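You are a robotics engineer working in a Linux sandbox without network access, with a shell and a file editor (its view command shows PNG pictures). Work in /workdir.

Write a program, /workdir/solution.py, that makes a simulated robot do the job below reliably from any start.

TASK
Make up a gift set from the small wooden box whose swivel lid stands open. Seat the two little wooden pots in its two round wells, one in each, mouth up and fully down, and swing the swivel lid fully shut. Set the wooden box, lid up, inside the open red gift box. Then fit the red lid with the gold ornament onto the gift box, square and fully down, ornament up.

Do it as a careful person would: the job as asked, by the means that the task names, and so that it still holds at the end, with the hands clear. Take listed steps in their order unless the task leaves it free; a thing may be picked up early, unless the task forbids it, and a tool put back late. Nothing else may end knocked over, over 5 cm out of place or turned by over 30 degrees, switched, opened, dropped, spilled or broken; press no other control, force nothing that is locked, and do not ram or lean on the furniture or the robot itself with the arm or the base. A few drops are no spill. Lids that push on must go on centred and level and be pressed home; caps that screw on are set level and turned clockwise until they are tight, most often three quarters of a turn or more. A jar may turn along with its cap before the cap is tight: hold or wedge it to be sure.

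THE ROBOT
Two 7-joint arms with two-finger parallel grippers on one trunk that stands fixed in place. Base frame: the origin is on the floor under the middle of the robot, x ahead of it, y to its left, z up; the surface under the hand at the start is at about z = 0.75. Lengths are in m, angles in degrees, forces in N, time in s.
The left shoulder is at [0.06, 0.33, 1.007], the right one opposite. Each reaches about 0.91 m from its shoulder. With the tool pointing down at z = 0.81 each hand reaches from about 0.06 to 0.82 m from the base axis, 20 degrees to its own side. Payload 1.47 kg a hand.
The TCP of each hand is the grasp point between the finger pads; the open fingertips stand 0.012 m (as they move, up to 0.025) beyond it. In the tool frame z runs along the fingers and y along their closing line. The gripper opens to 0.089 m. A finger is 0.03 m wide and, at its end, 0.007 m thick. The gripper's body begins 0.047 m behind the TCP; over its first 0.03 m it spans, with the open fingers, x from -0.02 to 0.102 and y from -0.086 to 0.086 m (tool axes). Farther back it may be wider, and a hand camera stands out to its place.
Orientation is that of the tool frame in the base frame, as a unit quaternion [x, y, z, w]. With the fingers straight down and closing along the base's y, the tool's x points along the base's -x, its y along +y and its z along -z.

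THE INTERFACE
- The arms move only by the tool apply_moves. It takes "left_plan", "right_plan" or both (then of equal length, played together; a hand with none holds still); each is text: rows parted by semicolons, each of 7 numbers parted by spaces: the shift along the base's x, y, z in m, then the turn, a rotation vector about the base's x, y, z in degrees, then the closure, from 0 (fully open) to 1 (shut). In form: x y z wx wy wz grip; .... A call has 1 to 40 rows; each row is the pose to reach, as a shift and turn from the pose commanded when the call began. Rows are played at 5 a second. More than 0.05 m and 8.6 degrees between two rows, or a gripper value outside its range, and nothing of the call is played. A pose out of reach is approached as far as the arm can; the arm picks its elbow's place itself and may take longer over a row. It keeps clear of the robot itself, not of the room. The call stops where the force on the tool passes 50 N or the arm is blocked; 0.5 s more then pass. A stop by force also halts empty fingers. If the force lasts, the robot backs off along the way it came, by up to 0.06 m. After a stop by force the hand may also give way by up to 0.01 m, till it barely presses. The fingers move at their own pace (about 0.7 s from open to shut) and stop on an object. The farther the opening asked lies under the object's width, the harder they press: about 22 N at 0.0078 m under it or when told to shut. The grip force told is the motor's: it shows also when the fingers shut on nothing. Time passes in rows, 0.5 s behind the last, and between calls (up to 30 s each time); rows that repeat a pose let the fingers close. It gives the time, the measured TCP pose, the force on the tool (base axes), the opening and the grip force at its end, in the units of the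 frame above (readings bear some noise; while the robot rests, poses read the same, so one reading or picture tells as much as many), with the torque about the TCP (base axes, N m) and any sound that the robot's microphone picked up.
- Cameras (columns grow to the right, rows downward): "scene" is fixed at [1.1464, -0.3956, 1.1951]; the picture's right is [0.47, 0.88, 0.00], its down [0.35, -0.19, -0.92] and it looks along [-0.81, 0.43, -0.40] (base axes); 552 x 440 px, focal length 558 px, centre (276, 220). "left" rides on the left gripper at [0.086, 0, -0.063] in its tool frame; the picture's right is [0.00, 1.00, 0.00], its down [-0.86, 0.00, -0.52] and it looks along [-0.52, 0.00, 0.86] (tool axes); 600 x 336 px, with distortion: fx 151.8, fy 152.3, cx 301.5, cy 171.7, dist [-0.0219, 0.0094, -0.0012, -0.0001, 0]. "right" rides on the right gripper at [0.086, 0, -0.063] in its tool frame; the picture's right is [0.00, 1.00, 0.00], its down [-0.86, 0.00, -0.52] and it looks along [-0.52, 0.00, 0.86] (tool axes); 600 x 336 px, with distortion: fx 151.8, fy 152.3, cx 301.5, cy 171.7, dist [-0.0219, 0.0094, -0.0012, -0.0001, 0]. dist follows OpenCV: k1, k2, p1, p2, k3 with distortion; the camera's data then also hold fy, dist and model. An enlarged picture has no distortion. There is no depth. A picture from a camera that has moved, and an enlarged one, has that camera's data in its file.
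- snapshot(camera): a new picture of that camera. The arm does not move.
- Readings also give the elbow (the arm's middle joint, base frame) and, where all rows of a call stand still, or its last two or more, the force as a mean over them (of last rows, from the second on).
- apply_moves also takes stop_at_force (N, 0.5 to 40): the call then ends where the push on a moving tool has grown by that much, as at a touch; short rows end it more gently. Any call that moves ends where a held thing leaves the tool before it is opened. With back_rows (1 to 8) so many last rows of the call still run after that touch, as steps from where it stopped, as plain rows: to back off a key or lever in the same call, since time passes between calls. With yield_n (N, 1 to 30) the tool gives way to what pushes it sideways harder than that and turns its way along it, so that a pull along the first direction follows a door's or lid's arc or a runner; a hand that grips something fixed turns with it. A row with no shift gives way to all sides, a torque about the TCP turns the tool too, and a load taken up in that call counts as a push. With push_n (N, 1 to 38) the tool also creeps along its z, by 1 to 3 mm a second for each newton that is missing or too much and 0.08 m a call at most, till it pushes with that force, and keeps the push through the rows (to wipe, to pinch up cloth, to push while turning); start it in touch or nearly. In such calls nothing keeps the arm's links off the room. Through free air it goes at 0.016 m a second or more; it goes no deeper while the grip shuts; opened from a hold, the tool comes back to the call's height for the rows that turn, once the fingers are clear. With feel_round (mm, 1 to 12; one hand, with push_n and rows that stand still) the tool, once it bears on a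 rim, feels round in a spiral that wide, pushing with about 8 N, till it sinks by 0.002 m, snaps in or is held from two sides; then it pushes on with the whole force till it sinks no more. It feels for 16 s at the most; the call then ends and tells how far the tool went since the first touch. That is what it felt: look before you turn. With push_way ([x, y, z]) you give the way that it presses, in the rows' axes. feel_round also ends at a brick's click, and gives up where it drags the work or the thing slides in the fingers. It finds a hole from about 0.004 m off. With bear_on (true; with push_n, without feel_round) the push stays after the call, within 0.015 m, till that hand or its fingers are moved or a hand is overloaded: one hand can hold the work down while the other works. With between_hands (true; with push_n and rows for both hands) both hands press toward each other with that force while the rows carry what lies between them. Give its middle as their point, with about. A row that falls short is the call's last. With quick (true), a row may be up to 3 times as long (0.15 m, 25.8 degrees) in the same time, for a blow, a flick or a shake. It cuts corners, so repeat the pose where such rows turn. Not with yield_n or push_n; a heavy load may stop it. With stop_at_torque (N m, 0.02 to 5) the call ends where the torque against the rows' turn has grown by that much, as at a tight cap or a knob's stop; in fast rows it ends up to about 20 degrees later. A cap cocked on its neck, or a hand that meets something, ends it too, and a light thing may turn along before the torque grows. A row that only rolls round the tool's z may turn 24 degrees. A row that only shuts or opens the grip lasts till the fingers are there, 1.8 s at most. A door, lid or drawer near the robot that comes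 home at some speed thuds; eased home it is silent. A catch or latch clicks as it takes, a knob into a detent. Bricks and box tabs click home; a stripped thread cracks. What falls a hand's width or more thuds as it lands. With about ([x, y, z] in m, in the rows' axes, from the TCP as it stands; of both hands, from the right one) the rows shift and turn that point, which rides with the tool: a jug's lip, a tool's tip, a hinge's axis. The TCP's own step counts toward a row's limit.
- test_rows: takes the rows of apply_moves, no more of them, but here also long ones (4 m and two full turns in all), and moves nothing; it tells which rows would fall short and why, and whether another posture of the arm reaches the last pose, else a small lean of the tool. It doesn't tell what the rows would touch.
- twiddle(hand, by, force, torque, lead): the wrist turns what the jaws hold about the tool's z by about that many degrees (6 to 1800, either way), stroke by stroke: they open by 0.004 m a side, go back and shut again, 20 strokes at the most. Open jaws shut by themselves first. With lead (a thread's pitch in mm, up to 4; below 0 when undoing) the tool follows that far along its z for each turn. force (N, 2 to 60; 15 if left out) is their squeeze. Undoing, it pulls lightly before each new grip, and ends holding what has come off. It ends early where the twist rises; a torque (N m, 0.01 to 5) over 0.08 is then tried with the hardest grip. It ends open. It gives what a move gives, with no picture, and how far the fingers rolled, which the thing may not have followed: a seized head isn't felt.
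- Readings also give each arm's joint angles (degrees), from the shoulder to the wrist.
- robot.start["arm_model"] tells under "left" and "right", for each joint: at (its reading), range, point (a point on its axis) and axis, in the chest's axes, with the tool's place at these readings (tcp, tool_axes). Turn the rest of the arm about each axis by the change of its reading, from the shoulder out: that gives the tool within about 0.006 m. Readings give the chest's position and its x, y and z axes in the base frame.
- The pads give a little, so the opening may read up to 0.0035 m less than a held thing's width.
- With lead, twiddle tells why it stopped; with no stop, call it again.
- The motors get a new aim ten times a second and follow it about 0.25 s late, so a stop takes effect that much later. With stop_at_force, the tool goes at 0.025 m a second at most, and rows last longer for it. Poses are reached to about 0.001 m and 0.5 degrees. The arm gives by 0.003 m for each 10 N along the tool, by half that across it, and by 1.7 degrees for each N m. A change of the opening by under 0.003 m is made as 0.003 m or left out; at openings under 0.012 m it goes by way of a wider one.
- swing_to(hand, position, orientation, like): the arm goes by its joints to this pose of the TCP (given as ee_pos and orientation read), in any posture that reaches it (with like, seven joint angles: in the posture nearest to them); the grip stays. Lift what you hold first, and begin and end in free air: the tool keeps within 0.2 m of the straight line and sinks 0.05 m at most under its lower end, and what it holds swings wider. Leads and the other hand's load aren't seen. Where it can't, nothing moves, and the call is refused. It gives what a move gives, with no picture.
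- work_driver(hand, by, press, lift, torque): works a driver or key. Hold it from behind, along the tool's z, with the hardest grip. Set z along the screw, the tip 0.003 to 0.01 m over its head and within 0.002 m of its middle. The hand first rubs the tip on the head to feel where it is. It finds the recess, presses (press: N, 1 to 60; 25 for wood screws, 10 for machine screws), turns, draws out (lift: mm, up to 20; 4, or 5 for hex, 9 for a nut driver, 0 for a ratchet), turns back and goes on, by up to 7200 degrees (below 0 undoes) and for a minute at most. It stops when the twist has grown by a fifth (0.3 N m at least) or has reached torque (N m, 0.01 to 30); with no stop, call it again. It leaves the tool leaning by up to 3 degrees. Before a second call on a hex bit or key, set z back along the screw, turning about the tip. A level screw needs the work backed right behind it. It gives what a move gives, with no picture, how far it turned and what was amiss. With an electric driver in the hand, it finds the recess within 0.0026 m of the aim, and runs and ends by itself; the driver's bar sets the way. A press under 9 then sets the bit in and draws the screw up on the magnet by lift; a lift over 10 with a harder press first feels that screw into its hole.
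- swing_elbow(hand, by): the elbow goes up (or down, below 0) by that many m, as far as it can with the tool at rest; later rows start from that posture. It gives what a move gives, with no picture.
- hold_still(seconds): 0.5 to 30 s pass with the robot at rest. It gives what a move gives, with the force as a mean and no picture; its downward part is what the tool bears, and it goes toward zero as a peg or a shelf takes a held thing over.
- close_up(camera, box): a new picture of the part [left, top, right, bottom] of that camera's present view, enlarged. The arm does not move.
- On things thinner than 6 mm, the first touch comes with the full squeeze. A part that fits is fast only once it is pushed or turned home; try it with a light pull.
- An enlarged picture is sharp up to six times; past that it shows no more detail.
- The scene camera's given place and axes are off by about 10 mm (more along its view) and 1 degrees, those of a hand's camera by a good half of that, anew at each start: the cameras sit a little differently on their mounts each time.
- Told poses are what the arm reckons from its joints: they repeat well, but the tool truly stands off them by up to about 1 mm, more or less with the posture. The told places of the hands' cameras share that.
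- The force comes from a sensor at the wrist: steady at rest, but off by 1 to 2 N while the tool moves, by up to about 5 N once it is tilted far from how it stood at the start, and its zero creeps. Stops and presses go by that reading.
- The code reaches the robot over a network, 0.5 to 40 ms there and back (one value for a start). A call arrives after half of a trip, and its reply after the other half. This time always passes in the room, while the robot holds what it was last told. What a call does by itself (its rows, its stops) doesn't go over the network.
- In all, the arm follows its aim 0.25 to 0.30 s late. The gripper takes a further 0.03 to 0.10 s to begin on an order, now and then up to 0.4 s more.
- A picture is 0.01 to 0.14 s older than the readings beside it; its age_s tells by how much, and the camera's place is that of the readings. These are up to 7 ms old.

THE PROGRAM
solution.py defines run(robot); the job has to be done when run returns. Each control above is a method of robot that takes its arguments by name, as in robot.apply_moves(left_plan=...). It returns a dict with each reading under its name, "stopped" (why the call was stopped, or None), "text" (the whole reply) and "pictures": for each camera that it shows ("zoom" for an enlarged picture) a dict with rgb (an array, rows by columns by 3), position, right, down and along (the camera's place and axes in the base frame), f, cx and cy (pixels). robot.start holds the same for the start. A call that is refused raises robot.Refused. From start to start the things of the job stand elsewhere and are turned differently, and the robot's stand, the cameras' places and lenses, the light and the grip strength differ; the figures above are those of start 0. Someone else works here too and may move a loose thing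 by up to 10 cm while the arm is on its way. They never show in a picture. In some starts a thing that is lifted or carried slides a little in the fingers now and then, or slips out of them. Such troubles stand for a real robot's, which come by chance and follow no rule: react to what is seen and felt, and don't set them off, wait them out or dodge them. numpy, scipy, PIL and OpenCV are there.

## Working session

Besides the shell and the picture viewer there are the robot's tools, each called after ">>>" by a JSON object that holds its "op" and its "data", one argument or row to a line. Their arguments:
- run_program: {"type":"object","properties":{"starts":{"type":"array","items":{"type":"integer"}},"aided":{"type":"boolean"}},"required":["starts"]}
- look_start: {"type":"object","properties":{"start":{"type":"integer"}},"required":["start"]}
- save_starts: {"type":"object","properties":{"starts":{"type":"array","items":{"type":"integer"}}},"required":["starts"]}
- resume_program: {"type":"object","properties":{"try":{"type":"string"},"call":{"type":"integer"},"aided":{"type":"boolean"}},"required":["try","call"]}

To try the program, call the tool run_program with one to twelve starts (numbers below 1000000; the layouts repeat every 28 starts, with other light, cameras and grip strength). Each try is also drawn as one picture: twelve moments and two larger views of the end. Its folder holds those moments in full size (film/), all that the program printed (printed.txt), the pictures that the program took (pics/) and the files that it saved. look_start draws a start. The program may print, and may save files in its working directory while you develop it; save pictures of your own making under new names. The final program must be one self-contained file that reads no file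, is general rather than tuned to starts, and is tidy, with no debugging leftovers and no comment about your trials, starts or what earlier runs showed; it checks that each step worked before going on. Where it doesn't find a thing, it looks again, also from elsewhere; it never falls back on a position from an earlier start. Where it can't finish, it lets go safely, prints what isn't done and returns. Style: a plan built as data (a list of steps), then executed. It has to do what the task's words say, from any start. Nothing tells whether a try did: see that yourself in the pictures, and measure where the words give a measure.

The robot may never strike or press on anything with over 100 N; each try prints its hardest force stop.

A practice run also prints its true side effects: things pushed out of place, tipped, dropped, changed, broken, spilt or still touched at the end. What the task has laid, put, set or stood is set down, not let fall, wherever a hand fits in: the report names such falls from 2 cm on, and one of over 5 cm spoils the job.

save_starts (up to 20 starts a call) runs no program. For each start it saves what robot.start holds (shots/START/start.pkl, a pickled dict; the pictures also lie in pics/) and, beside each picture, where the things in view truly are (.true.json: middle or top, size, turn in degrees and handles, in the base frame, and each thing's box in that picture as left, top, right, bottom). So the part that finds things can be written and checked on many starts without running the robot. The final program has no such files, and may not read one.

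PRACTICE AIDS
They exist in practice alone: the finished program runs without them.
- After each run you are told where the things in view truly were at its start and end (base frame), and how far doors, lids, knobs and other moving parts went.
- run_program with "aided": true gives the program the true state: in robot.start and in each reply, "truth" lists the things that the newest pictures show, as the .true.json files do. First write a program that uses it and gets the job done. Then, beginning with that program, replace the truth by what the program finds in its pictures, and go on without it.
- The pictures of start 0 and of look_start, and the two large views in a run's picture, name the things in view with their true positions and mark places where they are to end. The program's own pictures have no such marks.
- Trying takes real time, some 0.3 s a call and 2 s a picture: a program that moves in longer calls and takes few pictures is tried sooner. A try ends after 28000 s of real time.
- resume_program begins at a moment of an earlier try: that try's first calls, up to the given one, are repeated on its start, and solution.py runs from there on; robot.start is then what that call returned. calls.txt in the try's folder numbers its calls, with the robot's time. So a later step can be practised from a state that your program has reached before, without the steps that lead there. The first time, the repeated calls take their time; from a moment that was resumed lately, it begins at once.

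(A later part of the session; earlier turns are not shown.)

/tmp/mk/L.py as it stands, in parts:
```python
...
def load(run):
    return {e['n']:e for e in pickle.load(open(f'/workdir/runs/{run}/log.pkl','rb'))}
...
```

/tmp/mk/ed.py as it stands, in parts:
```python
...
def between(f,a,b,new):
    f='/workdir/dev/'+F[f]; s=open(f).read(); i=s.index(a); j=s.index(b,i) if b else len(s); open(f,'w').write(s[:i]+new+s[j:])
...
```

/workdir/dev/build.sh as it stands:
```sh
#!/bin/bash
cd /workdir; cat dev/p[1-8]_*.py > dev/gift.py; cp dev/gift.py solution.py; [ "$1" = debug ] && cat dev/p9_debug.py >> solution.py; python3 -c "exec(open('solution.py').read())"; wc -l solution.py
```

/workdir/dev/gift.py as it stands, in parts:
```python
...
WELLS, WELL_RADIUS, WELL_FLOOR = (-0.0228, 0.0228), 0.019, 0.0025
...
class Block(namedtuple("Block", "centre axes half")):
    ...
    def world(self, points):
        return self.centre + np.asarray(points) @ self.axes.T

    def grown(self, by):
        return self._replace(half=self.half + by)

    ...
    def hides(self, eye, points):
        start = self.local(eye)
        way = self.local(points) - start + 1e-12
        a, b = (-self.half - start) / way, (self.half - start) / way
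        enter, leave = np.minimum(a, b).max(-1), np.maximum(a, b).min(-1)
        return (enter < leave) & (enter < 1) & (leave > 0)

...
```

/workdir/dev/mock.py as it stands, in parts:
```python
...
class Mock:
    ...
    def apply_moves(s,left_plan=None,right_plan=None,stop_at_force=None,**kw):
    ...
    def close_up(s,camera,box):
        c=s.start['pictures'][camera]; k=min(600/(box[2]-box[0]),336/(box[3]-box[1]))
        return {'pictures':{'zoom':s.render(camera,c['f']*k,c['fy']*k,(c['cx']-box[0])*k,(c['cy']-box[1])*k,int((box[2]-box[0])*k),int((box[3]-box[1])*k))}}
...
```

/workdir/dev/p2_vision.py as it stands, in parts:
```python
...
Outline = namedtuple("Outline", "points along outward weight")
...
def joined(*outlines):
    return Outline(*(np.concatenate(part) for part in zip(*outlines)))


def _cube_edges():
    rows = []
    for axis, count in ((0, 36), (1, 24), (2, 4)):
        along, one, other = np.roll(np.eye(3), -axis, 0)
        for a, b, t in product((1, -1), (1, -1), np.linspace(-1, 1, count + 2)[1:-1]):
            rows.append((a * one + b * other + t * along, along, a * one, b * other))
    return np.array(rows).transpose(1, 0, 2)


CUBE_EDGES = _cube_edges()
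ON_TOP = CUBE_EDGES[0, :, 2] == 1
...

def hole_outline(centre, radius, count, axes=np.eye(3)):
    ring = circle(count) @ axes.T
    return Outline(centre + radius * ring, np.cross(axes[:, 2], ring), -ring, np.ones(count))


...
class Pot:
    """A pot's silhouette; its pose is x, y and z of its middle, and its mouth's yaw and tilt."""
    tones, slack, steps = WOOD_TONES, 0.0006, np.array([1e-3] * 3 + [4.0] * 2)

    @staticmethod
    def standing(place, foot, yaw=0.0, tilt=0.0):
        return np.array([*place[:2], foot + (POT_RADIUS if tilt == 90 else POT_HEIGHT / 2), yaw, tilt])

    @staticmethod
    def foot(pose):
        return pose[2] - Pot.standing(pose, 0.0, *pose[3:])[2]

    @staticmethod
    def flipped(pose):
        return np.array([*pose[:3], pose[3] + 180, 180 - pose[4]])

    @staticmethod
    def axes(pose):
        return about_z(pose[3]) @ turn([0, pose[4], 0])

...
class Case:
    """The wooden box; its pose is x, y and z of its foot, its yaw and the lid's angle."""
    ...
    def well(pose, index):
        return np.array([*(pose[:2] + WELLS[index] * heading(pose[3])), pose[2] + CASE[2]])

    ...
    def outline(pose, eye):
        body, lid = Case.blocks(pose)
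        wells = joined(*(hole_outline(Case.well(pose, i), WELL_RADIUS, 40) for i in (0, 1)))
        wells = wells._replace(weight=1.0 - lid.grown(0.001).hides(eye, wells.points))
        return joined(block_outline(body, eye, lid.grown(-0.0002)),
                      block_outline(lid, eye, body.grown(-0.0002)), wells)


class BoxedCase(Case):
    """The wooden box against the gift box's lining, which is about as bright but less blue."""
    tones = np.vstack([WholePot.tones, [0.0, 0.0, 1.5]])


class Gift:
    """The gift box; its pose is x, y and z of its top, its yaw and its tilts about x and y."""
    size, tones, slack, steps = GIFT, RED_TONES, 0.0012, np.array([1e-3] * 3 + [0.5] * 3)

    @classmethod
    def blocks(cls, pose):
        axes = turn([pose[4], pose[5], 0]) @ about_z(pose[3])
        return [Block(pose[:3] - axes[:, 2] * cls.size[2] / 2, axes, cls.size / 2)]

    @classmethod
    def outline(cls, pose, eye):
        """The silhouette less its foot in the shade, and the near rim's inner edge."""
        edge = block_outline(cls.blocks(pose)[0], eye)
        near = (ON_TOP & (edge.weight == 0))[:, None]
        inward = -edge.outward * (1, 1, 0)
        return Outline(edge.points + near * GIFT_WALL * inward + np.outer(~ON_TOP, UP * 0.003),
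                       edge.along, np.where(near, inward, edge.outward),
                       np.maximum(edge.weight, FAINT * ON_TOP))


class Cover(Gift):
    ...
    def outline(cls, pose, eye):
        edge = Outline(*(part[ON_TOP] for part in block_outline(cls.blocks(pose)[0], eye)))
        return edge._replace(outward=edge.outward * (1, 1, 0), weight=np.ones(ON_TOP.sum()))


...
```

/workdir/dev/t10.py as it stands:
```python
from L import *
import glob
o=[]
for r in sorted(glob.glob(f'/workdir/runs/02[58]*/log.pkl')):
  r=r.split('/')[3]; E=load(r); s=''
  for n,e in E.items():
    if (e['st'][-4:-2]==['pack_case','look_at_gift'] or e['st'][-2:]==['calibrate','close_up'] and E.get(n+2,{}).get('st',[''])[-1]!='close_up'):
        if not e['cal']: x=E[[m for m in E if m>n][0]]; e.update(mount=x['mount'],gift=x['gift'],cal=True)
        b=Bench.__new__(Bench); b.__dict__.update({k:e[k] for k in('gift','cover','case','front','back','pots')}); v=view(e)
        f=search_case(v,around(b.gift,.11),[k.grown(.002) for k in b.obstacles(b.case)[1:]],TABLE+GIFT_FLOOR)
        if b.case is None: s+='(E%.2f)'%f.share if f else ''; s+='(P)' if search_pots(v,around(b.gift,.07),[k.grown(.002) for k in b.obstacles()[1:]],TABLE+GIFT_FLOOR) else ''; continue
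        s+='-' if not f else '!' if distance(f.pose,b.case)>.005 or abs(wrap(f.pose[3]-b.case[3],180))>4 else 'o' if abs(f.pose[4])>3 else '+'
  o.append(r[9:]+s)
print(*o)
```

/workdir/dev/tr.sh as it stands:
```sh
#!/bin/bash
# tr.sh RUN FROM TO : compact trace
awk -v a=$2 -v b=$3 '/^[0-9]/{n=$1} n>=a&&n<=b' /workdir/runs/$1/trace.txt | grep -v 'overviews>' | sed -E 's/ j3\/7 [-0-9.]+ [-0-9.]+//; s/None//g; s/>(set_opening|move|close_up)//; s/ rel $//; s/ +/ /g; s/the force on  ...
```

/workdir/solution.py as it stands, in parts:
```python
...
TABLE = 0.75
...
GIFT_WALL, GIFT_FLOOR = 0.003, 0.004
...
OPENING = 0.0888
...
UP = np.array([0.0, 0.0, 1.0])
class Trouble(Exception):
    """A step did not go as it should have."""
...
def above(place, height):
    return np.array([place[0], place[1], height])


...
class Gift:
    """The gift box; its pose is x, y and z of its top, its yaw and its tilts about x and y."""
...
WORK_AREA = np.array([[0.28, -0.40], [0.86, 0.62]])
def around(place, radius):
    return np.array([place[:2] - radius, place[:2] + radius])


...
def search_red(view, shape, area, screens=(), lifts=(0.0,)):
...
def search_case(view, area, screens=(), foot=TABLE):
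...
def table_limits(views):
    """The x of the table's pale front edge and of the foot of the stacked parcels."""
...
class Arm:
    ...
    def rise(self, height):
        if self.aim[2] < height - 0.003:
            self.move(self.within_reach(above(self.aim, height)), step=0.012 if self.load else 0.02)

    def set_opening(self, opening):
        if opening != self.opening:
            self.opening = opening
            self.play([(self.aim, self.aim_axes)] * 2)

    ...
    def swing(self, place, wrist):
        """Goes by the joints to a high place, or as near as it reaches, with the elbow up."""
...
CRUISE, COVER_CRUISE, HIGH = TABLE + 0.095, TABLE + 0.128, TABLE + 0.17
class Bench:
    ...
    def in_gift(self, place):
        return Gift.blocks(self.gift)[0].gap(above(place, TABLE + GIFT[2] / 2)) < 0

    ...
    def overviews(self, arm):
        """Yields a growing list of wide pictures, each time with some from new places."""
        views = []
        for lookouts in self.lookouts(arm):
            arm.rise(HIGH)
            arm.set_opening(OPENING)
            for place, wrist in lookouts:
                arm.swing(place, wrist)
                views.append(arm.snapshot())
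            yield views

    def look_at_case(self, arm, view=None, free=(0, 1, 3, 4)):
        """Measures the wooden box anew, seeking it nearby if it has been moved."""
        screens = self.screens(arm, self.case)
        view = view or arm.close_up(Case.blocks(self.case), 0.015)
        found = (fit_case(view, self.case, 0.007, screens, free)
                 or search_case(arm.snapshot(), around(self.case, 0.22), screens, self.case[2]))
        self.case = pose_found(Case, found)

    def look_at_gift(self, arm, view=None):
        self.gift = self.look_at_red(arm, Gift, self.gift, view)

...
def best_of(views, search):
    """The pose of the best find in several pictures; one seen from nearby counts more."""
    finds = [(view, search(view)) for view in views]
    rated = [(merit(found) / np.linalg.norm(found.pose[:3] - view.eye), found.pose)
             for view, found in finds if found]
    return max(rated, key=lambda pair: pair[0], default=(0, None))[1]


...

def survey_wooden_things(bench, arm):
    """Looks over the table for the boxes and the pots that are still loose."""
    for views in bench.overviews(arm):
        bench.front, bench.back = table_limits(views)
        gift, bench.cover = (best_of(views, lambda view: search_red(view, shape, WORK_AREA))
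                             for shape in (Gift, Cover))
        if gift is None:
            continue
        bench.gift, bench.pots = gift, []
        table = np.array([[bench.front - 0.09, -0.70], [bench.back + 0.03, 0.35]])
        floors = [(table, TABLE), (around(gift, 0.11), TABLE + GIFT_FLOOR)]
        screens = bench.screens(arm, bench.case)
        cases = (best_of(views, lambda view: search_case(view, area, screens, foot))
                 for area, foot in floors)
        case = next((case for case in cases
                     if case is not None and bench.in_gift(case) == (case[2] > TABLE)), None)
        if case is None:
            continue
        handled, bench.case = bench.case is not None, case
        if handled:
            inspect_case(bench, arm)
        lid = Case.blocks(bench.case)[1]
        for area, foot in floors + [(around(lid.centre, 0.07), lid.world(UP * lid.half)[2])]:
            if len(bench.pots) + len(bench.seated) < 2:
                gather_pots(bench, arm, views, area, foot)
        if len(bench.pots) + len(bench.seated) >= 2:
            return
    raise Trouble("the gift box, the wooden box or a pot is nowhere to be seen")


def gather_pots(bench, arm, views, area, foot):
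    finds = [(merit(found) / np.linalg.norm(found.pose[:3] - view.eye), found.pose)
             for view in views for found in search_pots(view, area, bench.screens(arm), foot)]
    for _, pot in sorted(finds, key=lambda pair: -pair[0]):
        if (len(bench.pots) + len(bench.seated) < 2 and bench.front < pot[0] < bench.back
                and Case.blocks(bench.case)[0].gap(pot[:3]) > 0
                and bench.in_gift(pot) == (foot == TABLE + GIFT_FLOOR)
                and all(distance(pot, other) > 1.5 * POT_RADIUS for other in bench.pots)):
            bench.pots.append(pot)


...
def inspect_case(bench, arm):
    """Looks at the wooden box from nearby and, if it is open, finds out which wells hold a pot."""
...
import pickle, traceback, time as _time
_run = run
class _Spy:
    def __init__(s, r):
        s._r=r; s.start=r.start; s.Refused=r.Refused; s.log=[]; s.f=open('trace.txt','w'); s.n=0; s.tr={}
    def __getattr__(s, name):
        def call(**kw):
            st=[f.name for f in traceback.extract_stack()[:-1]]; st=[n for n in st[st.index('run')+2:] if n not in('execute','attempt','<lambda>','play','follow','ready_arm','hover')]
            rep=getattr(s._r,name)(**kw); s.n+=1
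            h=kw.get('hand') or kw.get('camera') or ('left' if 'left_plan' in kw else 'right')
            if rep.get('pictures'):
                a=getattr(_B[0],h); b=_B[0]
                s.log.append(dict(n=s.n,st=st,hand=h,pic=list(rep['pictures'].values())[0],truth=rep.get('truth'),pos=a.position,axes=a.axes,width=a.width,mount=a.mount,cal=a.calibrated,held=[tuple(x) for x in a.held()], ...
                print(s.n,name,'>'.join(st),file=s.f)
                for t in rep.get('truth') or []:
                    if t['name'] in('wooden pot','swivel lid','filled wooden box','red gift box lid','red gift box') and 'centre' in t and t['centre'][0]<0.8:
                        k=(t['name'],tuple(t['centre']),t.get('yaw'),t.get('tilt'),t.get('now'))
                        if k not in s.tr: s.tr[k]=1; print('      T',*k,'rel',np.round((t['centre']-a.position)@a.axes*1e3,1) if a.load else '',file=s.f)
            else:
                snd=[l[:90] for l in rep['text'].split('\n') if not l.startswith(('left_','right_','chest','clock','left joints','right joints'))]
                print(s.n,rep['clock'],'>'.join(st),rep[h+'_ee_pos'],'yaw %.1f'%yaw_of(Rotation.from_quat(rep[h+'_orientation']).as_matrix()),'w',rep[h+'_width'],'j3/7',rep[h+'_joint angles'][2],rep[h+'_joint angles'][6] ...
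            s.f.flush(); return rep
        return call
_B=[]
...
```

```bash
cd /workdir; cat > /tmp/e.py <<'E'
import sys; sys.path.insert(0,'dev'); from ed import *
between(2,'class BoxedCase','class Gift:','''class BoxedCase(Case):
    """The wooden box in the gift box: only its top stands out, bluer than the lining."""
    tones = np.array([[0.0, 0.0, 1.0]])

    @staticmethod
    def outline(pose, eye):
        body, lid = Case.blocks(pose)
        below = joined(top_outline(body), *Case.wells(pose))
        return joined(top_outline(lid), screened(below, lid.grown(0.003), eye))


''')
sub(2,'''        wells = joined(*(hole_outline(Case.well(pose, i), WELL_RADIUS, 40) for i in (0, 1)))
        wells = wells._replace(weight=1.0 - lid.grown(0.001).hides(eye, wells.points))
''','''        wells = screened(joined(*Case.wells(pose)), lid.grown(0.001), eye)
''')
sub(2,'''    @staticmethod
    def blocks(pose):
        lid_axes''','''    @staticmethod
    def wells(pose):
        return [hole_outline(Case.well(pose, index), WELL_RADIUS, 40) for index in (0, 1)]

    @staticmethod
    def blocks(pose):
        lid_axes''')
sub(2,'''def hole_outline(''','''def top_outline(block):
    spots, along, one, other = CUBE_EDGES[:, ON_TOP]
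    return Outline(block.world(spots * block.half), along @ block.axes.T,
                   ((one + other) * (1, 1, 0)) @ block.axes.T, np.ones(len(spots)))


def hole_outline(''')
sub(2,'''def _cube_edges():''','''def screened(outline, block, eye):
    return outline._replace(weight=outline.weight * ~block.hides(eye, outline.points))


def _cube_edges():''')
between(2,'        edge = Outline(*(part[ON_TOP] for part','\n\nNAMES','''        return top_outline(cls.blocks(pose)[0])
''')
E
python3 /tmp/e.py; dev/build.sh debug; cd dev; sed -i "s/else '+'$/else '+%d'%(f.share*100)/; s/if (e\['st'\]\[-4:-2\]/if (e['st'][-3:-1]==['pack_case','look_at_case'] or e['st'][-4:-2]/" t10.py; python3 t10.py
```

```text
1749 solution.py
14+69+100+86 16 22+100+98+100 23+95+100+100 24+91+100+100 25+96+99+99 27+92+96+89 28+92+95+99 29+100+100+100 30+95+100+88 31+100+95+90 32+92+98+97 16+70+100+100 29+80+100+100 33+95+99+94 34+100+100+100 35+80+100+100 36+87+99+93 37+91+100+82 38+98+100+97 39+85+100+88 40+91+98+97 41+92+100+100 42+89+99+97
```

```bash
cd /workdir; cat > /tmp/e.py <<'E'
import sys; sys.path.insert(0,'dev'); from ed import *
sub(2,'    tones = np.array([[0.0, 0.0, 1.0]])','    tones, slack = np.array([[0.0, 0.0, 1.0]]), 0.001')
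between(6,'def survey_wooden_things','def gather_pots','''def survey_wooden_things(bench, arm):
    """Looks over the table for the boxes and the pots that are still loose."""
    handled = bench.case is not None
    for views in bench.overviews(arm):
        bench.front, bench.back = table_limits(views)
        gift, bench.cover = (best_of(views, lambda view: search_red(view, shape, WORK_AREA))
                             for shape in (Gift, Cover))
        if gift is None:
            continue
        bench.gift, bench.pots = gift, []
        floors = [(views, np.array([[bench.front - 0.09, -0.70], [bench.back + 0.03, 0.35]]), TABLE)]
        if handled:
            arm.swing(above(gift, HIGH), 25)
            inside = arm.close_up(Gift.blocks(gift), 0.01)
            floors.append(([inside], around(gift, 0.11), TABLE + GIFT_FLOOR))
        case = find_case(bench, arm, floors)
        if case is None:
            continue
        bench.case = case
        if handled:
            inspect_case(bench, arm)
        lid = Case.blocks(bench.case)[1]
        for floor in floors + [(views, around(lid.centre, 0.07), lid.world(UP * lid.half)[2])]:
            if len(bench.pots) + len(bench.seated) < 2:
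                gather_pots(bench, arm, *floor)
        if len(bench.pots) + len(bench.seated) >= 2:
            return
    raise Trouble("the gift box, the wooden box or a pot is nowhere to be seen")


def find_case(bench, arm, floors):
    screens = bench.screens(arm, bench.case)
    for views, area, foot in floors[::-1]:
        case = best_of(views, lambda view: search_case(view, area, screens, foot))
        if case is not None and bench.in_gift(case) == (foot > TABLE):
            return case
    return None


''')
sub(6,'''    arm.set_opening(OPENING)
    bench.look_at_case(arm)
    arm.rise(HIGH)
    bench.look_at_gift(arm)
''','''    arm.opening = OPENING
    arm.rise(HIGH)
    view = arm.close_up(Gift.blocks(bench.gift), 0.015)
    bench.look_at_gift(arm, view)
    bench.look_at_case(arm, view)
''')
sub(9,'''            rep=getattr(s._r,name)(**kw); s.n+=1
''','''            rep=s.inject(st,kw) if INJECT and name=='apply_moves' else None
            if rep is None: rep=getattr(s._r,name)(**kw); s.n+=1
''')
sub(9,'''    def __getattr__(s, name):''','''        s.rng=np.random.default_rng(int(np.asarray(r.start['pictures']['left']['rgb']).sum())); s.left=dict(INJECT)
    def inject(s,st,kw):
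        h='left' if 'left_plan' in kw else 'right'; a=getattr(_B[0],h)
        if st[-2:]!=['approach','travel'] or not a.load or not s.left.get(a.load.name): return None
        rows=[r.split() for r in kw[h+'_plan'].split(';')]
        if np.linalg.norm(np.array(rows[-1][:2],float))<.05: return None
        s.left[a.load.name]-=1; f=s.rng.uniform(.45,1); R=np.array(rows,float); g=R[0,6]; R0=np.vstack([[0]*6+[g],R]); x=f*len(R)
        T=[*range(1,int(x)+1),x]; R=np.array([[np.interp(t,range(len(R0)),c) for c in R0.T] for t in T]); o=R[-1].copy(); o[6]=max(g-.25,0)
        P=lambda R:'; '.join(' '.join('%.5f'%v for v in r) for r in R)
        s._r.apply_moves(**{h+'_plan':P([*R,o,o])}); rep=dict(s._r.apply_moves(**{h+'_plan':P([[0]*6+[g]]*2)})); s.n+=2
        rep['stopped']='injected'; rep['text']+='\\nINJECTED left the tool'; return rep
    def __getattr__(s, name):''')
sub(9,'_run = run\n','_run = run\nINJECT={}\n')
E
python3 /tmp/e.py; dev/build.sh debug; timeout 500 python3 dev/mock.py caseingift 0 4 | cut -c1-300; sed -i "s/^INJECT={}/INJECT={'pot':2,'wooden box':1,'red lid':1}/" solution.py
```

```text
1772 solution.py
caseingift 4 clean of 4 
```

>>> {"op": "run_program", "data": {
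  "starts": [43,44,45,46,47,48,49,50],
  "aided": true
}}

```text
start 43: the program ran to its end; ended at 485 s after 191 calls; force stops 0; side effects: ready pot on the floor; picture: runs/029_start43/film.png
truly, at the start (base frame, m): wooden pot middle [0.661, -0.486, 0.758], turned -163.0 degrees; pin end well top [0.61, -0.204, 0.752], turned 92.0 degrees; wooden pot middle [0.523, -0.335, 0.758], turned 135.0 degrees; free end well top [0.608, -0.158, 0.752], turned 92.0 degrees; swivel lid middle [0.602, -0.265, 0.78], turned to 120.0 degrees (shut 0.0, open 135.0); filled wooden box middle [0.609, -0.181, 0.763], turned 92.0 degrees; red gift box top [0.67, -0.02, 0.753], turned 90.0 degrees; red gift box lid middle [0.605, 0.239, 0.777], turned -125.0 degrees; red gift box middle [0.67, -0.02, 0.77], turned 90.0 degrees
truly, at the end (base frame, m): wooden pot middle [0.661, -0.486, 0.758], turned -163.0 degrees; pin end well top [0.61, -0.204, 0.752], turned 92.0 degrees; wooden pot middle [1.409, -0.595, 0.008], turned 130.0 degrees; free end well top [0.608, -0.158, 0.752], turned 92.0 degrees; swivel lid middle [0.602, -0.265, 0.78], turned to 120.1 degrees (shut 0.0, open 135.0); filled wooden box middle [0.609, -0.181, 0.763], turned 92.0 degrees; red gift box top [0.67, -0.02, 0.753], turned 90.0 degrees; red gift box lid middle [0.605, 0.239, 0.777], turned -125.0 degrees
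truly, parts that move: swivel lid turns from 0 (shut) to 135 (open) degrees: 120 at the start, 120 to 120.1 on the way, 120.1 at the end; swivel lid turns from 0 (shut) to 135 (open) degrees: 120.1 at the start, 120.1 to 120.1 on the way, 120.1 at the end; swivel lid turns from 0 (shut) to 135 (open) degrees: 0 at the start, 0 to 0 on the way, 0 at the end
seat a pot in the well by the pin: the pot slipped out of the fingers
seat a pot in the well by the pin: the gift box, the wooden box or a pot is nowhere to be seen
seat a pot in the well by the pin: the gift box, the wooden box or a pot is nowhere to be seen
Not done: seat a pot in the well by the pin; seat a pot in the other well; swing the swivel lid shut; set the wooden box in the gift box; fit the red lid on the gift box
cpu 223

start 44: the program ran to its end; ended at 1194 s after 521 calls; force stops 0; side effects: none; picture: runs/029_start44/film.png
truly, at the start (base frame, m): wooden pot middle [0.655, -0.479, 0.758], turned -166.0 degrees; pin end well top [0.52, -0.351, 0.752], turned -23.0 degrees; wooden pot middle [0.659, -0.291, 0.758], turned 111.0 degrees; free end well top [0.562, -0.369, 0.752], turned -23.0 degrees; swivel lid middle [0.468, -0.318, 0.78], turned to 120.0 degrees (shut 0.0, open 135.0); filled wooden box middle [0.541, -0.36, 0.763], turned -23.0 degrees; red gift box top [0.62, -0.02, 0.753], turned 90.0 degrees; red gift box lid middle [0.578, 0.237, 0.777], turned 78.0 degrees; red gift box middle [0.62, -0.02, 0.77], turned 90.0 degrees; wrapped parcel middle [0.816, -0.338, 0.868], turned 93.0 degrees; wrapped parcel middle [0.815, -0.338, 0.834], turned 93.0 degrees; wrapped parcel middle [0.806, -0.131, 0.834], turned 92.0 degrees; wrapped parcel middle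 [0.81, -0.016, 0.801], turned 90.0 degrees; wrapped parcel middle [0.813, -0.338, 0.801], turned 92.0 degrees; wrapped parcel middle [0.805, -0.13, 0.801], turned 92.0 degrees; wrapped parcel middle [0.809, -0.234, 0.834], turned 92.0 degrees
truly, at the end (base frame, m): wooden pot middle [0.478, -0.43, 0.761], turned 167.0 degrees; pin end well top [0.48, -0.431, 0.752], turned -23.0 degrees; wooden pot middle [0.479, -0.429, 0.778], turned 80.0 degrees; free end well top [0.522, -0.448, 0.752], turned -23.0 degrees; swivel lid middle [0.428, -0.398, 0.78], turned to 120.0 degrees (shut 0.0, open 135.0); filled wooden box middle [0.501, -0.439, 0.763], turned -23.0 degrees; red gift box top [0.62, -0.02, 0.753], turned 90.0 degrees; red gift box lid middle [0.578, 0.237, 0.777], turned 78.0 degrees; cut sheet of wrapping foil middle [0.53, -0.8, 0.75], its own corners [[0.624, -0.875, 0.751], [0.616, -0.715, 0.751], [0.436, -0.725, 0.75], [0.444, -0.885, 0.75]], 100% lying open
truly, parts that move: swivel lid turns from 0 (shut) to 135 (open) degrees: 120 at the start, 120 to 120 on the way, 120 at the end; swivel lid turns from 0 (shut) to 135 (open) degrees: 120 at the start, 120 to 120 on the way, 120 at the end; swivel lid turns from 0 (shut) to 135 (open) degrees: 0 at the start, 0 to 0 on the way, 0 at the end; swivel lid turns from 0 (shut) to 135 (open) degrees: 0 at the start, 0 to 0 on the way, 0 at the end; swivel lid turns from 0 (shut) to 135 (open) degrees: 120 at the start, 120 to 120 on the way, 120 at the end; swivel lid turns from 0 (shut) to 135 (open) degrees: 120 at the start, 120 to 120 on the way, 120 at the end; swivel lid turns from 0 (shut) to 135 (open) degrees: 120 at the start, 120 to 120 on the way, 120 at the end
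seat a pot in the well by the pin: the fingers did not close on the pot
seat a pot in the well by the pin: the pot slipped out of the fingers
seat a pot in the well by the pin: the pot slipped out of the fingers
seat a pot in the well by the pin: the pot does not stand mouth up on the floor of its well
seat a pot in the well by the pin: the pot is not where it was
seat a pot in the well by the pin: the right hand cannot get there
seat a pot in the well by the pin: the left hand cannot get there
Not done: seat a pot in the well by the pin; seat a pot in the other well; swing the swivel lid shut; set the wooden box in the gift box; fit the red lid on the gift box
cpu 369

start 45: the program ran to its end; ended at 625 s after 331 calls; force stops 0; side effects: none; picture: runs/029_start45/film.png
truly, at the start (base frame, m): wooden pot middle [0.439, -0.024, 0.758], turned 77.0 degrees; pin end well top [0.527, -0.387, 0.752], turned 8.0 degrees; wooden pot middle [0.448, -0.132, 0.758], turned -94.0 degrees; free end well top [0.573, -0.381, 0.752], turned 8.0 degrees; swivel lid middle [0.466, -0.386, 0.78], turned to 120.0 degrees (shut 0.0, open 135.0); filled wooden box middle [0.55, -0.384, 0.763], turned 8.0 degrees; red gift box top [0.57, 0.03, 0.753], turned 90.0 degrees; red gift box lid middle [0.558, 0.379, 0.777], turned 36.0 degrees; red gift box middle [0.57, 0.03, 0.77], turned 90.0 degrees; wrapped parcel middle [0.76, 0.034, 0.801], turned 90.0 degrees; wrapped parcel middle [0.756, -0.081, 0.834], turned 92.0 degrees; wrapped parcel middle [0.763, 0.142, 0.801], turned 89.0 degrees; wrapped parcel middle [0.76, 0.033, 0.767], turned 90.0 degrees; wrapped parcel middle [0.755, -0.08, 0.801], turned 92.0 degrees; wrapped parcel middle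 [0.762, 0.14, 0.767], turned 89.0 degrees; wrapped parcel middle [0.754, -0.079, 0.767], turned 93.0 degrees
truly, at the end (base frame, m): wooden pot middle [0.41, -0.262, 0.759], turned -97.0 degrees; pin end well top [0.527, -0.387, 0.752], turned 8.0 degrees; wooden pot middle [0.476, -0.327, 0.759], turned 54.0 degrees; free end well top [0.573, -0.381, 0.752], turned 8.0 degrees; swivel lid middle [0.466, -0.386, 0.78], turned to 120.0 degrees (shut 0.0, open 135.0); filled wooden box middle [0.55, -0.384, 0.763], turned 8.0 degrees; red gift box top [0.57, 0.03, 0.753], turned 90.0 degrees; red gift box lid middle [0.558, 0.379, 0.777], turned 36.0 degrees; cut sheet of wrapping foil middle [0.48, -0.75, 0.75], its own corners [[0.574, -0.825, 0.751], [0.566, -0.665, 0.751], [0.386, -0.675, 0.75], [0.394, -0.835, 0.75]], 100% lying open
truly, parts that move: swivel lid turns from 0 (shut) to 135 (open) degrees: 120 at the start, 120 to 120 on the way, 120 at the end; swivel lid turns from 0 (shut) to 135 (open) degrees: 120 at the start, 120 to 120 on the way, 120 at the end; swivel lid turns from 0 (shut) to 135 (open) degrees: 0 at the start, 0 to 0 on the way, 0 at the end
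seat a pot in the well by the pin: the pot slipped out of the fingers
seat a pot in the well by the pin: the pot slipped out of the fingers
seat a pot in the well by the pin: the right hand fell short of its aim
seat a pot in the well by the pin: the right hand fell short of its aim
seat a pot in the well by the pin: the right hand fell short of its aim
seat a pot in the well by the pin: the right hand fell short of its aim
seat a pot in the well by the pin: the right hand fell short of its aim
Not done: seat a pot in the well by the pin; seat a pot in the other well; swing the swivel lid shut; set the wooden box in the gift box; fit the red lid on the gift box
cpu 105

start 46: the program ran to its end; ended at 472 s after 256 calls; force stops 0; side effects: none; picture: runs/029_start46/film.png
truly, at the start (base frame, m): wooden pot middle [0.642, -0.273, 0.758], turned -162.0 degrees; pin end well top [0.522, -0.225, 0.752], turned -43.0 degrees; wooden pot middle [0.54, -0.135, 0.758], turned -61.0 degrees; free end well top [0.555, -0.256, 0.752], turned -43.0 degrees; swivel lid middle [0.484, -0.176, 0.78], turned to 120.0 degrees (shut 0.0, open 135.0); filled wooden box middle [0.538, -0.241, 0.763], turned -43.0 degrees; red gift box top [0.62, 0.08, 0.753], turned 90.0 degrees; red gift box lid middle [0.545, 0.378, 0.777], turned 169.0 degrees; red gift box middle [0.62, 0.08, 0.77], turned 90.0 degrees; wrapped parcel middle [0.816, -0.237, 0.868], turned 93.0 degrees; wrapped parcel middle [0.815, -0.238, 0.834], turned 93.0 degrees; wrapped parcel middle [0.813, -0.238, 0.801], turned 92.0 degrees; wrapped parcel middle [0.809, -0.134, 0.834], turned 92.0 degrees; wrapped parcel middle [0.811, -0.238, 0.767], turned 93.0 degrees; wrapped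 parcel middle [0.809, -0.133, 0.801], turned 91.0 degrees; wrapped parcel middle [0.87, -0.234, 0.834], turned 92.0 degrees
truly, at the end (base frame, m): wooden pot middle [0.768, -0.055, 0.767], turned 95.0 degrees; pin end well top [0.521, -0.225, 0.752], turned -43.0 degrees; wooden pot middle [0.554, -0.256, 0.761], turned 145.0 degrees; free end well top [0.555, -0.257, 0.752], turned -43.0 degrees; swivel lid middle [0.484, -0.176, 0.78], turned to 120.0 degrees (shut 0.0, open 135.0); filled wooden box middle [0.538, -0.241, 0.763], turned -43.0 degrees; red gift box top [0.62, 0.08, 0.753], turned 90.0 degrees; red gift box lid middle [0.545, 0.378, 0.777], turned 169.0 degrees; cut sheet of wrapping foil middle [0.53, -0.7, 0.75], its own corners [[0.624, -0.775, 0.751], [0.616, -0.615, 0.751], [0.436, -0.625, 0.75], [0.445, -0.784, 0.75]], 100% lying open
truly, parts that move: swivel lid turns from 0 (shut) to 135 (open) degrees: 120 at the start, 120 to 120 on the way, 120 at the end; swivel lid turns from 0 (shut) to 135 (open) degrees: 120 at the start, 120 to 120 on the way, 120 at the end; swivel lid turns from 0 (shut) to 135 (open) degrees: 0 at the start, 0 to 0 on the way, 0 at the end; swivel lid turns from 0 (shut) to 135 (open) degrees: -0 at the start, -0 to -0 on the way, -0 at the end
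seat a pot in the well by the pin: the pot slipped out of the fingers
seat a pot in the well by the pin: the pot slipped out of the fingers
seat a pot in the well by the pin: the right hand cannot get there
seat a pot in the well by the pin: the left hand cannot get there
seat a pot in the well by the pin: the right hand cannot get there
seat a pot in the well by the pin: the left hand cannot get there
seat a pot in the well by the pin: the right hand cannot get there
Not done: seat a pot in the well by the pin; seat a pot in the other well; swing the swivel lid shut; set the wooden box in the gift box; fit the red lid on the gift box
cpu 111

start 47: the program ran to its end; ended at 874 s after 433 calls; force stops 0; side effects: none; picture: runs/029_start47/film.png
truly, at the start (base frame, m): wooden pot middle [0.416, -0.016, 0.758], turned -41.0 degrees; pin end well top [0.4, -0.122, 0.752], turned -56.0 degrees; wooden pot middle [0.617, -0.217, 0.758], turned 61.0 degrees; free end well top [0.426, -0.16, 0.752], turned -56.0 degrees; swivel lid middle [0.375, -0.066, 0.78], turned to 120.0 degrees (shut 0.0, open 135.0); filled wooden box middle [0.413, -0.141, 0.763], turned -56.0 degrees; red gift box top [0.57, 0.08, 0.753], turned 90.0 degrees; red gift box lid middle [0.477, 0.36, 0.777], turned 16.0 degrees; red gift box middle [0.57, 0.08, 0.77], turned 90.0 degrees; wrapped parcel middle [0.76, 0.085, 0.801], turned 91.0 degrees; wrapped parcel middle [0.763, 0.192, 0.801], turned 89.0 degrees; wrapped parcel middle [0.756, -0.031, 0.834], turned 92.0 degrees; wrapped parcel middle [0.76, 0.083, 0.767], turned 90.0 degrees; wrapped parcel middle [0.761, 0.19, 0.767], turned 89.0 degrees; wrapped parcel middle [0.755, -0.03, 0.801], turned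 92.0 degrees; wrapped parcel middle [0.754, -0.029, 0.767], turned 93.0 degrees
truly, at the end (base frame, m): wooden pot middle [0.415, -0.162, 0.761], turned -37.0 degrees; pin end well top [0.414, -0.165, 0.752], turned -63.0 degrees; wooden pot middle [0.458, -0.166, 0.763], turned 48.0 degrees; free end well top [0.435, -0.206, 0.752], turned -63.0 degrees; swivel lid middle [0.395, -0.106, 0.78], turned to 120.1 degrees (shut 0.0, open 135.0); filled wooden box middle [0.424, -0.186, 0.763], turned -63.0 degrees; red gift box top [0.57, 0.08, 0.753], turned 90.0 degrees; red gift box lid middle [0.477, 0.36, 0.777], turned 16.0 degrees; cut sheet of wrapping foil middle [0.48, -0.7, 0.75], its own corners [[0.574, -0.775, 0.751], [0.566, -0.615, 0.751], [0.386, -0.625, 0.75], [0.395, -0.784, 0.75]], 100% lying open
truly, parts that move: swivel lid turns from 0 (shut) to 135 (open) degrees: 120 at the start, 120 to 120.2 on the way, 120.1 at the end; swivel lid turns from 0 (shut) to 135 (open) degrees: 120 at the start, 120 to 120 on the way, 120 at the end; swivel lid turns from 0 (shut) to 135 (open) degrees: 0 at the start, 0 to 0 on the way, 0 at the end; swivel lid turns from 0 (shut) to 135 (open) degrees: -0 at the start, -0 to -0 on the way, -0 at the end; swivel lid turns from 0 (shut) to 135 (open) degrees: 120.1 at the start, 120.1 to 120.1 on the way, 120.1 at the end; swivel lid turns from 0 (shut) to 135 (open) degrees: 120.2 at the start, 120.2 to 120.2 on the way, 120.2 at the end; swivel lid turns from 0 (shut) to 135 (open) degrees: 120.2 at the start, 120.2 to 120.2 on the way, 120.2 at the end; swivel lid turns from 0 (shut) to 135 (open) degrees: 0 at the start, 0 to 0 on the way, 0 at the end
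seat a pot in the well by the pin: the pot slipped out of the fingers
seat a pot in the well by the pin: the pot slipped out of the fingers
seat a pot in the well by the pin: the right hand cannot get there
seat a pot in the other well: the right hand cannot get there
seat a pot in the other well: the left hand cannot get there
seat a pot in the other well: the right hand cannot get there
seat a pot in the other well: the pot is not where it was
seat a pot in the other well: the left hand cannot get there
seat a pot in the other well: the right hand cannot get there
seat a pot in the other well: the left hand cannot get there
Not done: seat a pot in the other well; swing the swivel lid shut; set the wooden box in the gift box; fit the red lid on the gift box
cpu 221

start 48: the program ran to its end; ended at 714 s after 318 calls; force stops 0; side effects: ready pot on the floor; picture: runs/029_start48/film.png
truly, at the start (base frame, m): wooden pot middle [0.509, -0.39, 0.758], turned 121.0 degrees; pin end well top [0.464, -0.132, 0.752], turned -101.0 degrees; wooden pot middle [0.597, -0.268, 0.758], turned 108.0 degrees; free end well top [0.455, -0.177, 0.752], turned -101.0 degrees; swivel lid middle [0.485, -0.074, 0.78], turned to 120.0 degrees (shut 0.0, open 135.0); filled wooden box middle [0.459, -0.155, 0.763], turned -101.0 degrees; red gift box top [0.57, 0.08, 0.753], turned 90.0 degrees; red gift box lid middle [0.476, 0.333, 0.777], turned 41.0 degrees; red gift box middle [0.57, 0.08, 0.77], turned 90.0 degrees; wrapped parcel middle [0.766, -0.237, 0.868], turned 93.0 degrees; wrapped parcel middle [0.765, -0.238, 0.834], turned 93.0 degrees; wrapped parcel middle [0.763, -0.238, 0.801], turned 92.0 degrees; wrapped parcel middle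 [0.759, -0.134, 0.834], turned 92.0 degrees
truly, at the end (base frame, m): wooden pot middle [-0.639, -0.194, 0.008], turned 113.0 degrees; pin end well top [0.524, -0.132, 0.752], turned -101.0 degrees; wooden pot middle [0.735, -0.507, 0.767], turned 104.0 degrees; free end well top [0.515, -0.177, 0.752], turned -101.0 degrees; swivel lid middle [0.545, -0.074, 0.78], turned to 120.0 degrees (shut 0.0, open 135.0); filled wooden box middle [0.519, -0.155, 0.763], turned -101.0 degrees; red gift box top [0.57, 0.08, 0.753], turned 90.0 degrees; red gift box lid middle [0.476, 0.333, 0.777], turned 41.0 degrees; cut sheet of wrapping foil middle [0.48, -0.7, 0.75], its own corners [[0.574, -0.775, 0.751], [0.566, -0.615, 0.751], [0.386, -0.625, 0.75], [0.395, -0.784, 0.75]], 100% lying open
truly, parts that move: swivel lid turns from 0 (shut) to 135 (open) degrees: 120 at the start, 120 to 120 on the way, 120 at the end; swivel lid turns from 0 (shut) to 135 (open) degrees: 120 at the start, 120 to 120 on the way, 120 at the end; swivel lid turns from 0 (shut) to 135 (open) degrees: 0 at the start, 0 to 0 on the way, 0 at the end; swivel lid turns from 0 (shut) to 135 (open) degrees: -0 at the start, -0 to -0 on the way, -0 at the end; swivel lid turns from 0 (shut) to 135 (open) degrees: 120 at the start, 120 to 120 on the way, 120 at the end; swivel lid turns from 0 (shut) to 135 (open) degrees: 0 at the start, 0 to 0 on the way, 0 at the end
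seat a pot in the well by the pin: the pot slipped out of the fingers
seat a pot in the well by the pin: the pot is not where it was
seat a pot in the well by the pin: the pot slipped out of the fingers
seat a pot in the well by the pin: the gift box, the wooden box or a pot is nowhere to be seen
seat a pot in the well by the pin: the gift box, the wooden box or a pot is nowhere to be seen
Not done: seat a pot in the well by the pin; seat a pot in the other well; swing the swivel lid shut; set the wooden box in the gift box; fit the red lid on the gift box
cpu 245

start 49: the program ran to its end; ended at 451 s after 265 calls; force stops 0; side effects: none; picture: runs/029_start49/film.png
truly, at the start (base frame, m): wooden pot middle [0.43, -0.163, 0.758], turned 159.0 degrees; pin end well top [0.516, -0.368, 0.752], turned -37.0 degrees; wooden pot middle [0.513, -0.107, 0.758], turned -24.0 degrees; free end well top [0.552, -0.396, 0.752], turned -37.0 degrees; swivel lid middle [0.473, -0.323, 0.78], turned to 120.0 degrees (shut 0.0, open 135.0); filled wooden box middle [0.534, -0.382, 0.763], turned -37.0 degrees; red gift box top [0.57, 0.03, 0.753], turned 90.0 degrees; red gift box lid middle [0.543, 0.243, 0.777], turned -89.0 degrees; red gift box middle [0.57, 0.03, 0.77], turned 90.0 degrees; wrapped parcel middle [0.766, -0.287, 0.868], turned 93.0 degrees; wrapped parcel middle [0.765, -0.288, 0.834], turned 93.0 degrees; wrapped parcel middle [0.756, -0.081, 0.834], turned 92.0 degrees; wrapped parcel middle [0.763, -0.288, 0.801], turned 92.0 degrees; wrapped parcel middle [0.76, 0.035, 0.801], turned 91.0 degrees
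truly, at the end (base frame, m): pin end well top [0.549, 0.031, 0.756], turned 0.0 degrees; free end well top [0.594, 0.031, 0.756], turned 0.0 degrees; red gift box top [0.57, 0.03, 0.753], turned 90.0 degrees; red gift box lid middle [0.571, 0.03, 0.783], turned -90.0 degrees; cut sheet of wrapping foil middle [0.48, -0.75, 0.75], its own corners [[0.574, -0.825, 0.751], [0.566, -0.665, 0.751], [0.386, -0.675, 0.75], [0.395, -0.834, 0.75]], 100% lying open
truly, parts that move: swivel lid turns from 0 (shut) to 135 (open) degrees: 120 at the start, -0 to 120.1 on the way, 0 at the end; swivel lid turns from 0 (shut) to 135 (open) degrees: 120 at the start, 120 to 120.1 on the way, 120.1 at the end; swivel lid turns from 0 (shut) to 135 (open) degrees: 0 at the start, 0 to 0 on the way, 0 at the end; swivel lid turns from 0 (shut) to 135 (open) degrees: 0.1 at the start, 0.1 to 0.1 on the way, 0.1 at the end
seat a pot in the well by the pin: the pot slipped out of the fingers
seat a pot in the well by the pin: the pot slipped out of the fingers
set the wooden box in the gift box: the wooden box slipped out of the fingers
fit the red lid on the gift box: the red lid slipped out of the fingers
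The gift set is made up.
cpu 61

start 50: the program ran to its end; ended at 659 s after 273 calls; force stops 0; side effects: none; picture: runs/029_start50/film.png
truly, at the start (base frame, m): wooden pot middle [0.482, -0.181, 0.758], turned 32.0 degrees; pin end well top [0.602, -0.276, 0.752], turned 136.0 degrees; wooden pot middle [0.451, -0.258, 0.758], turned -129.0 degrees; free end well top [0.57, -0.244, 0.752], turned 136.0 degrees; swivel lid middle [0.639, -0.325, 0.78], turned to 120.0 degrees (shut 0.0, open 135.0); filled wooden box middle [0.586, -0.26, 0.763], turned 136.0 degrees; red gift box top [0.62, 0.03, 0.753], turned 90.0 degrees; red gift box lid middle [0.539, 0.356, 0.777], turned 45.0 degrees; red gift box middle [0.62, 0.03, 0.77], turned 90.0 degrees; wrapped parcel middle [0.806, -0.081, 0.834], turned 92.0 degrees; wrapped parcel middle [0.81, 0.035, 0.801], turned 91.0 degrees; wrapped parcel middle [0.806, -0.08, 0.801], turned 92.0 degrees; wrapped parcel middle [0.81, 0.033, 0.767], turned 90.0 degrees; wrapped parcel middle [0.813, 0.142, 0.801], turned 89.0 degrees; wrapped parcel middle [0.816, -0.287, 0.868], turned 93.0 degrees; wrapped parcel middle [0.804, -0.079, 0.767], turned 93.0 degrees
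truly, at the end (base frame, m): wooden pot middle [0.661, -0.277, 0.761], turned 83.0 degrees; pin end well top [0.662, -0.277, 0.752], turned 136.0 degrees; wooden pot middle [0.597, -0.271, 0.758], turned -115.0 degrees; free end well top [0.629, -0.245, 0.752], turned 136.0 degrees; swivel lid middle [0.698, -0.326, 0.78], turned to 120.0 degrees (shut 0.0, open 135.0); filled wooden box middle [0.645, -0.261, 0.763], turned 136.0 degrees; red gift box top [0.62, 0.03, 0.753], turned 90.0 degrees; red gift box lid middle [0.539, 0.356, 0.777], turned 45.0 degrees; cut sheet of wrapping foil middle [0.53, -0.75, 0.75], its own corners [[0.624, -0.825, 0.751], [0.616, -0.665, 0.751], [0.436, -0.675, 0.75], [0.445, -0.834, 0.75]], 100% lying open
truly, parts that move: swivel lid turns from 0 (shut) to 135 (open) degrees: 120 at the start, 119.9 to 120 on the way, 120 at the end; swivel lid turns from 0 (shut) to 135 (open) degrees: 120 at the start, 120 to 120 on the way, 120 at the end; swivel lid turns from 0 (shut) to 135 (open) degrees: 0 at the start, 0 to 0 on the way, 0 at the end; swivel lid turns from 0 (shut) to 135 (open) degrees: 120 at the start, 120 to 120 on the way, 120 at the end; swivel lid turns from 0 (shut) to 135 (open) degrees: 0 at the start, 0 to 0 on the way, 0 at the end; swivel lid turns from 0 (shut) to 135 (open) degrees: -0 at the start, -0 to -0 on the way, -0 at the end; swivel lid turns from 0 (shut) to 135 (open) degrees: 119.9 at the start, 119.9 to 120 on the way, 120 at the end
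seat a pot in the well by the pin: the pot slipped out of the fingers
seat a pot in the well by the pin: the gift box, the wooden box or a pot is nowhere to be seen
seat a pot in the well by the pin: the pot slipped out of the fingers
seat a pot in the well by the pin: the pot is not where it was
seat a pot in the well by the pin: the gift box, the wooden box or a pot is nowhere to be seen
Not done: seat a pot in the well by the pin; seat a pot in the other well; swing the swivel lid shut; set the wooden box in the gift box; fit the red lid on the gift box
cpu 269
```

```bash
cd /workdir; for s in 43 44 45 46 47 48 49 50; do echo "== $s"; awk '/left the tool/{print $1,$4,$5,$6,$8,(/INJ/?"inj":"REAL");k=14} k>0{k--; if(/T wooden pot/)print "    ",$4,$5,$6,$8}' runs/029_start$s/trace.txt; done | tr '\n' ' ' | sed 's/==/\n/g; s/  */ /g'; echo; dev/tr.sh 029_start45 1 400 | grep -n "upend\|topple\|T wooden" | sed -n '4,32p' | sed 's/seat_pot>turn_pot_over>//' | cut -c1-130
```

```text
 43 32 [0.5912, -0.2289, 0.8257] -60.5 inj 
 44 66 [0.56, -0.4258, 0.8256] 173.5 inj (0.56, -0.426, 0.758) 0 102 [0.5224, -0.3556, 0.8258] -168.7 inj (0.518, -0.35, 0.761) 180 
 45 32 [0.4985, -0.2964, 0.8252] -140.2 inj (0.476, -0.327, 0.759) 180 68 [0.4882, -0.2302, 0.8258] -119.5 inj (0.461, -0.287, 0.759) 180 
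 46 32 [0.5543, -0.2375, 0.8241] -25.2 inj (0.553, -0.256, 0.761) 0 67 [0.5299, -0.1819, 0.8249] -11.9 inj (0.768, -0.055, 0.767) 90 
 47 47 [0.4393, -0.1668, 0.8261] 142.6 inj (0.441, -0.17, 0.785) 2 83 [0.4208, -0.1407, 0.8252] -39.5 inj (0.421, -0.155, 0.768) 70 
 48 32 [0.4838, -0.2414, 0.8263] -87.5 inj (0.418, -0.251, 0.759) 180 159 [0.5501, -0.1812, 0.8246] -87.7 inj (0.735, -0.507, 0.767) 90 
 49 32 [0.4703, -0.2622, 0.825] 176.8 inj (0.446, -0.162, 0.767) 90 74 [0.4828, -0.2793, 0.8253] -173.3 inj (0.483, -0.261, 0.767) 90 177 [0.557, -0.1115, 0.8462] 176.4 inj (0.535, -0.111, 0.761) 0 (0.581, -0.112, 0.761) 0 238 [0.5649, 0.0896, 0.8801] 90.4 inj 
 50 32 [0.595, -0.2696, 0.825] -23.1 inj (0.606, -0.278, 0.766) 140 164 [0.6006, -0.2714, 0.8253] 156.5 inj (0.597, -0.271, 0.758) 0 
62: T wooden pot (0.461, -0.287, 0.759) -103.0 180 
105: T wooden pot (0.462, -0.267, 0.759) -103.0 180 
107:114 207.2 upend>rise [0.4599, -0.2665, 0.9197] yaw -179.9 w 0.0888
108:115 208.2 upend>swing [0.449, -0.2685, 0.9201] yaw -171.1 w 0.0888
109:116 209.5 upend>travel [0.4481, -0.2689, 0.8446] yaw -171.2 w 0.0473
110:117 212.1 upend [0.4481, -0.2693, 0.8273] yaw -171.1 w 0.0473
111:118 215.2 upend>descend>feel [0.4487, -0.2687, 0.7778] yaw -171.1 w 0.0473
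112:119 216.6 upend>pinch [0.4486, -0.2688, 0.7777] yaw -171.1 w 0.0324
113:120 217.7 upend [0.4484, -0.269, 0.7988] yaw -171.1 w 0.0324
114:121 219.3 upend [0.4596, -0.2666, 0.8029] yaw -171.0 w 0.0324
115:122 221.0 upend [0.4706, -0.2652, 0.8012] yaw -170.9 w 0.0324
116:123 222.6 upend [0.4799, -0.2646, 0.7927] yaw -171.0 w 0.0324
117:124 224.9 upend>feel [0.4803, -0.2646, 0.7799] yaw -171.1 w 0.0324 stopped in row 9 (right hand): FORCE
118:125 225.9 upend>release [0.4802, -0.2646, 0.7798] yaw -171.1 w 0.0343
119:126 227.1 upend>release [0.4803, -0.2646, 0.7799] yaw -171.1 w 0.0424
120:127 228.4 upend>rise [0.4793, -0.2645, 0.8449] yaw -171.1 w 0.0424
123: T wooden pot (0.462, -0.27, 0.766) -81.0 90 
127:130 233.8 topple>travel [0.4928, -0.2632, 0.8451] yaw -169.9 w 0.0
128:131 236.9 topple>descend>feel [0.4929, -0.2633, 0.7962] yaw -169.9 w 0.0
129:132 239.3 topple>feel [0.461, -0.2693, 0.7964] yaw -169.9 w 0.0
130:133 240.4 topple>rise [0.46, -0.2693, 0.8448] yaw -169.9 w 0.0
133: T wooden pot (0.437, -0.273, 0.759) -93.0 180 
138:138 246.8 upend>rise [0.4359, -0.2733, 0.9199] yaw 179.8 w 0.0888
139:139 247.8 upend>swing [0.4238, -0.268, 0.9204] yaw -170.4 w 0.0888
140:140 249.3 upend>travel [0.4241, -0.2679, 0.845] yaw 158.8 w 0.0475
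141:141 252.1 upend [0.4242, -0.267, 0.8268] yaw 158.9 w 0.0475
142:142 255.3 upend>descend>feel [0.424, -0.2681, 0.7774] yaw 158.7 w 0.0475
143:143 257.0 upend>pinch [0.424, -0.2681, 0.7774] yaw 158.8 w 0.0321
144:144 258.1 upend [0.4237, -0.2681, 0.7986] yaw 158.8 w 0.0321
```

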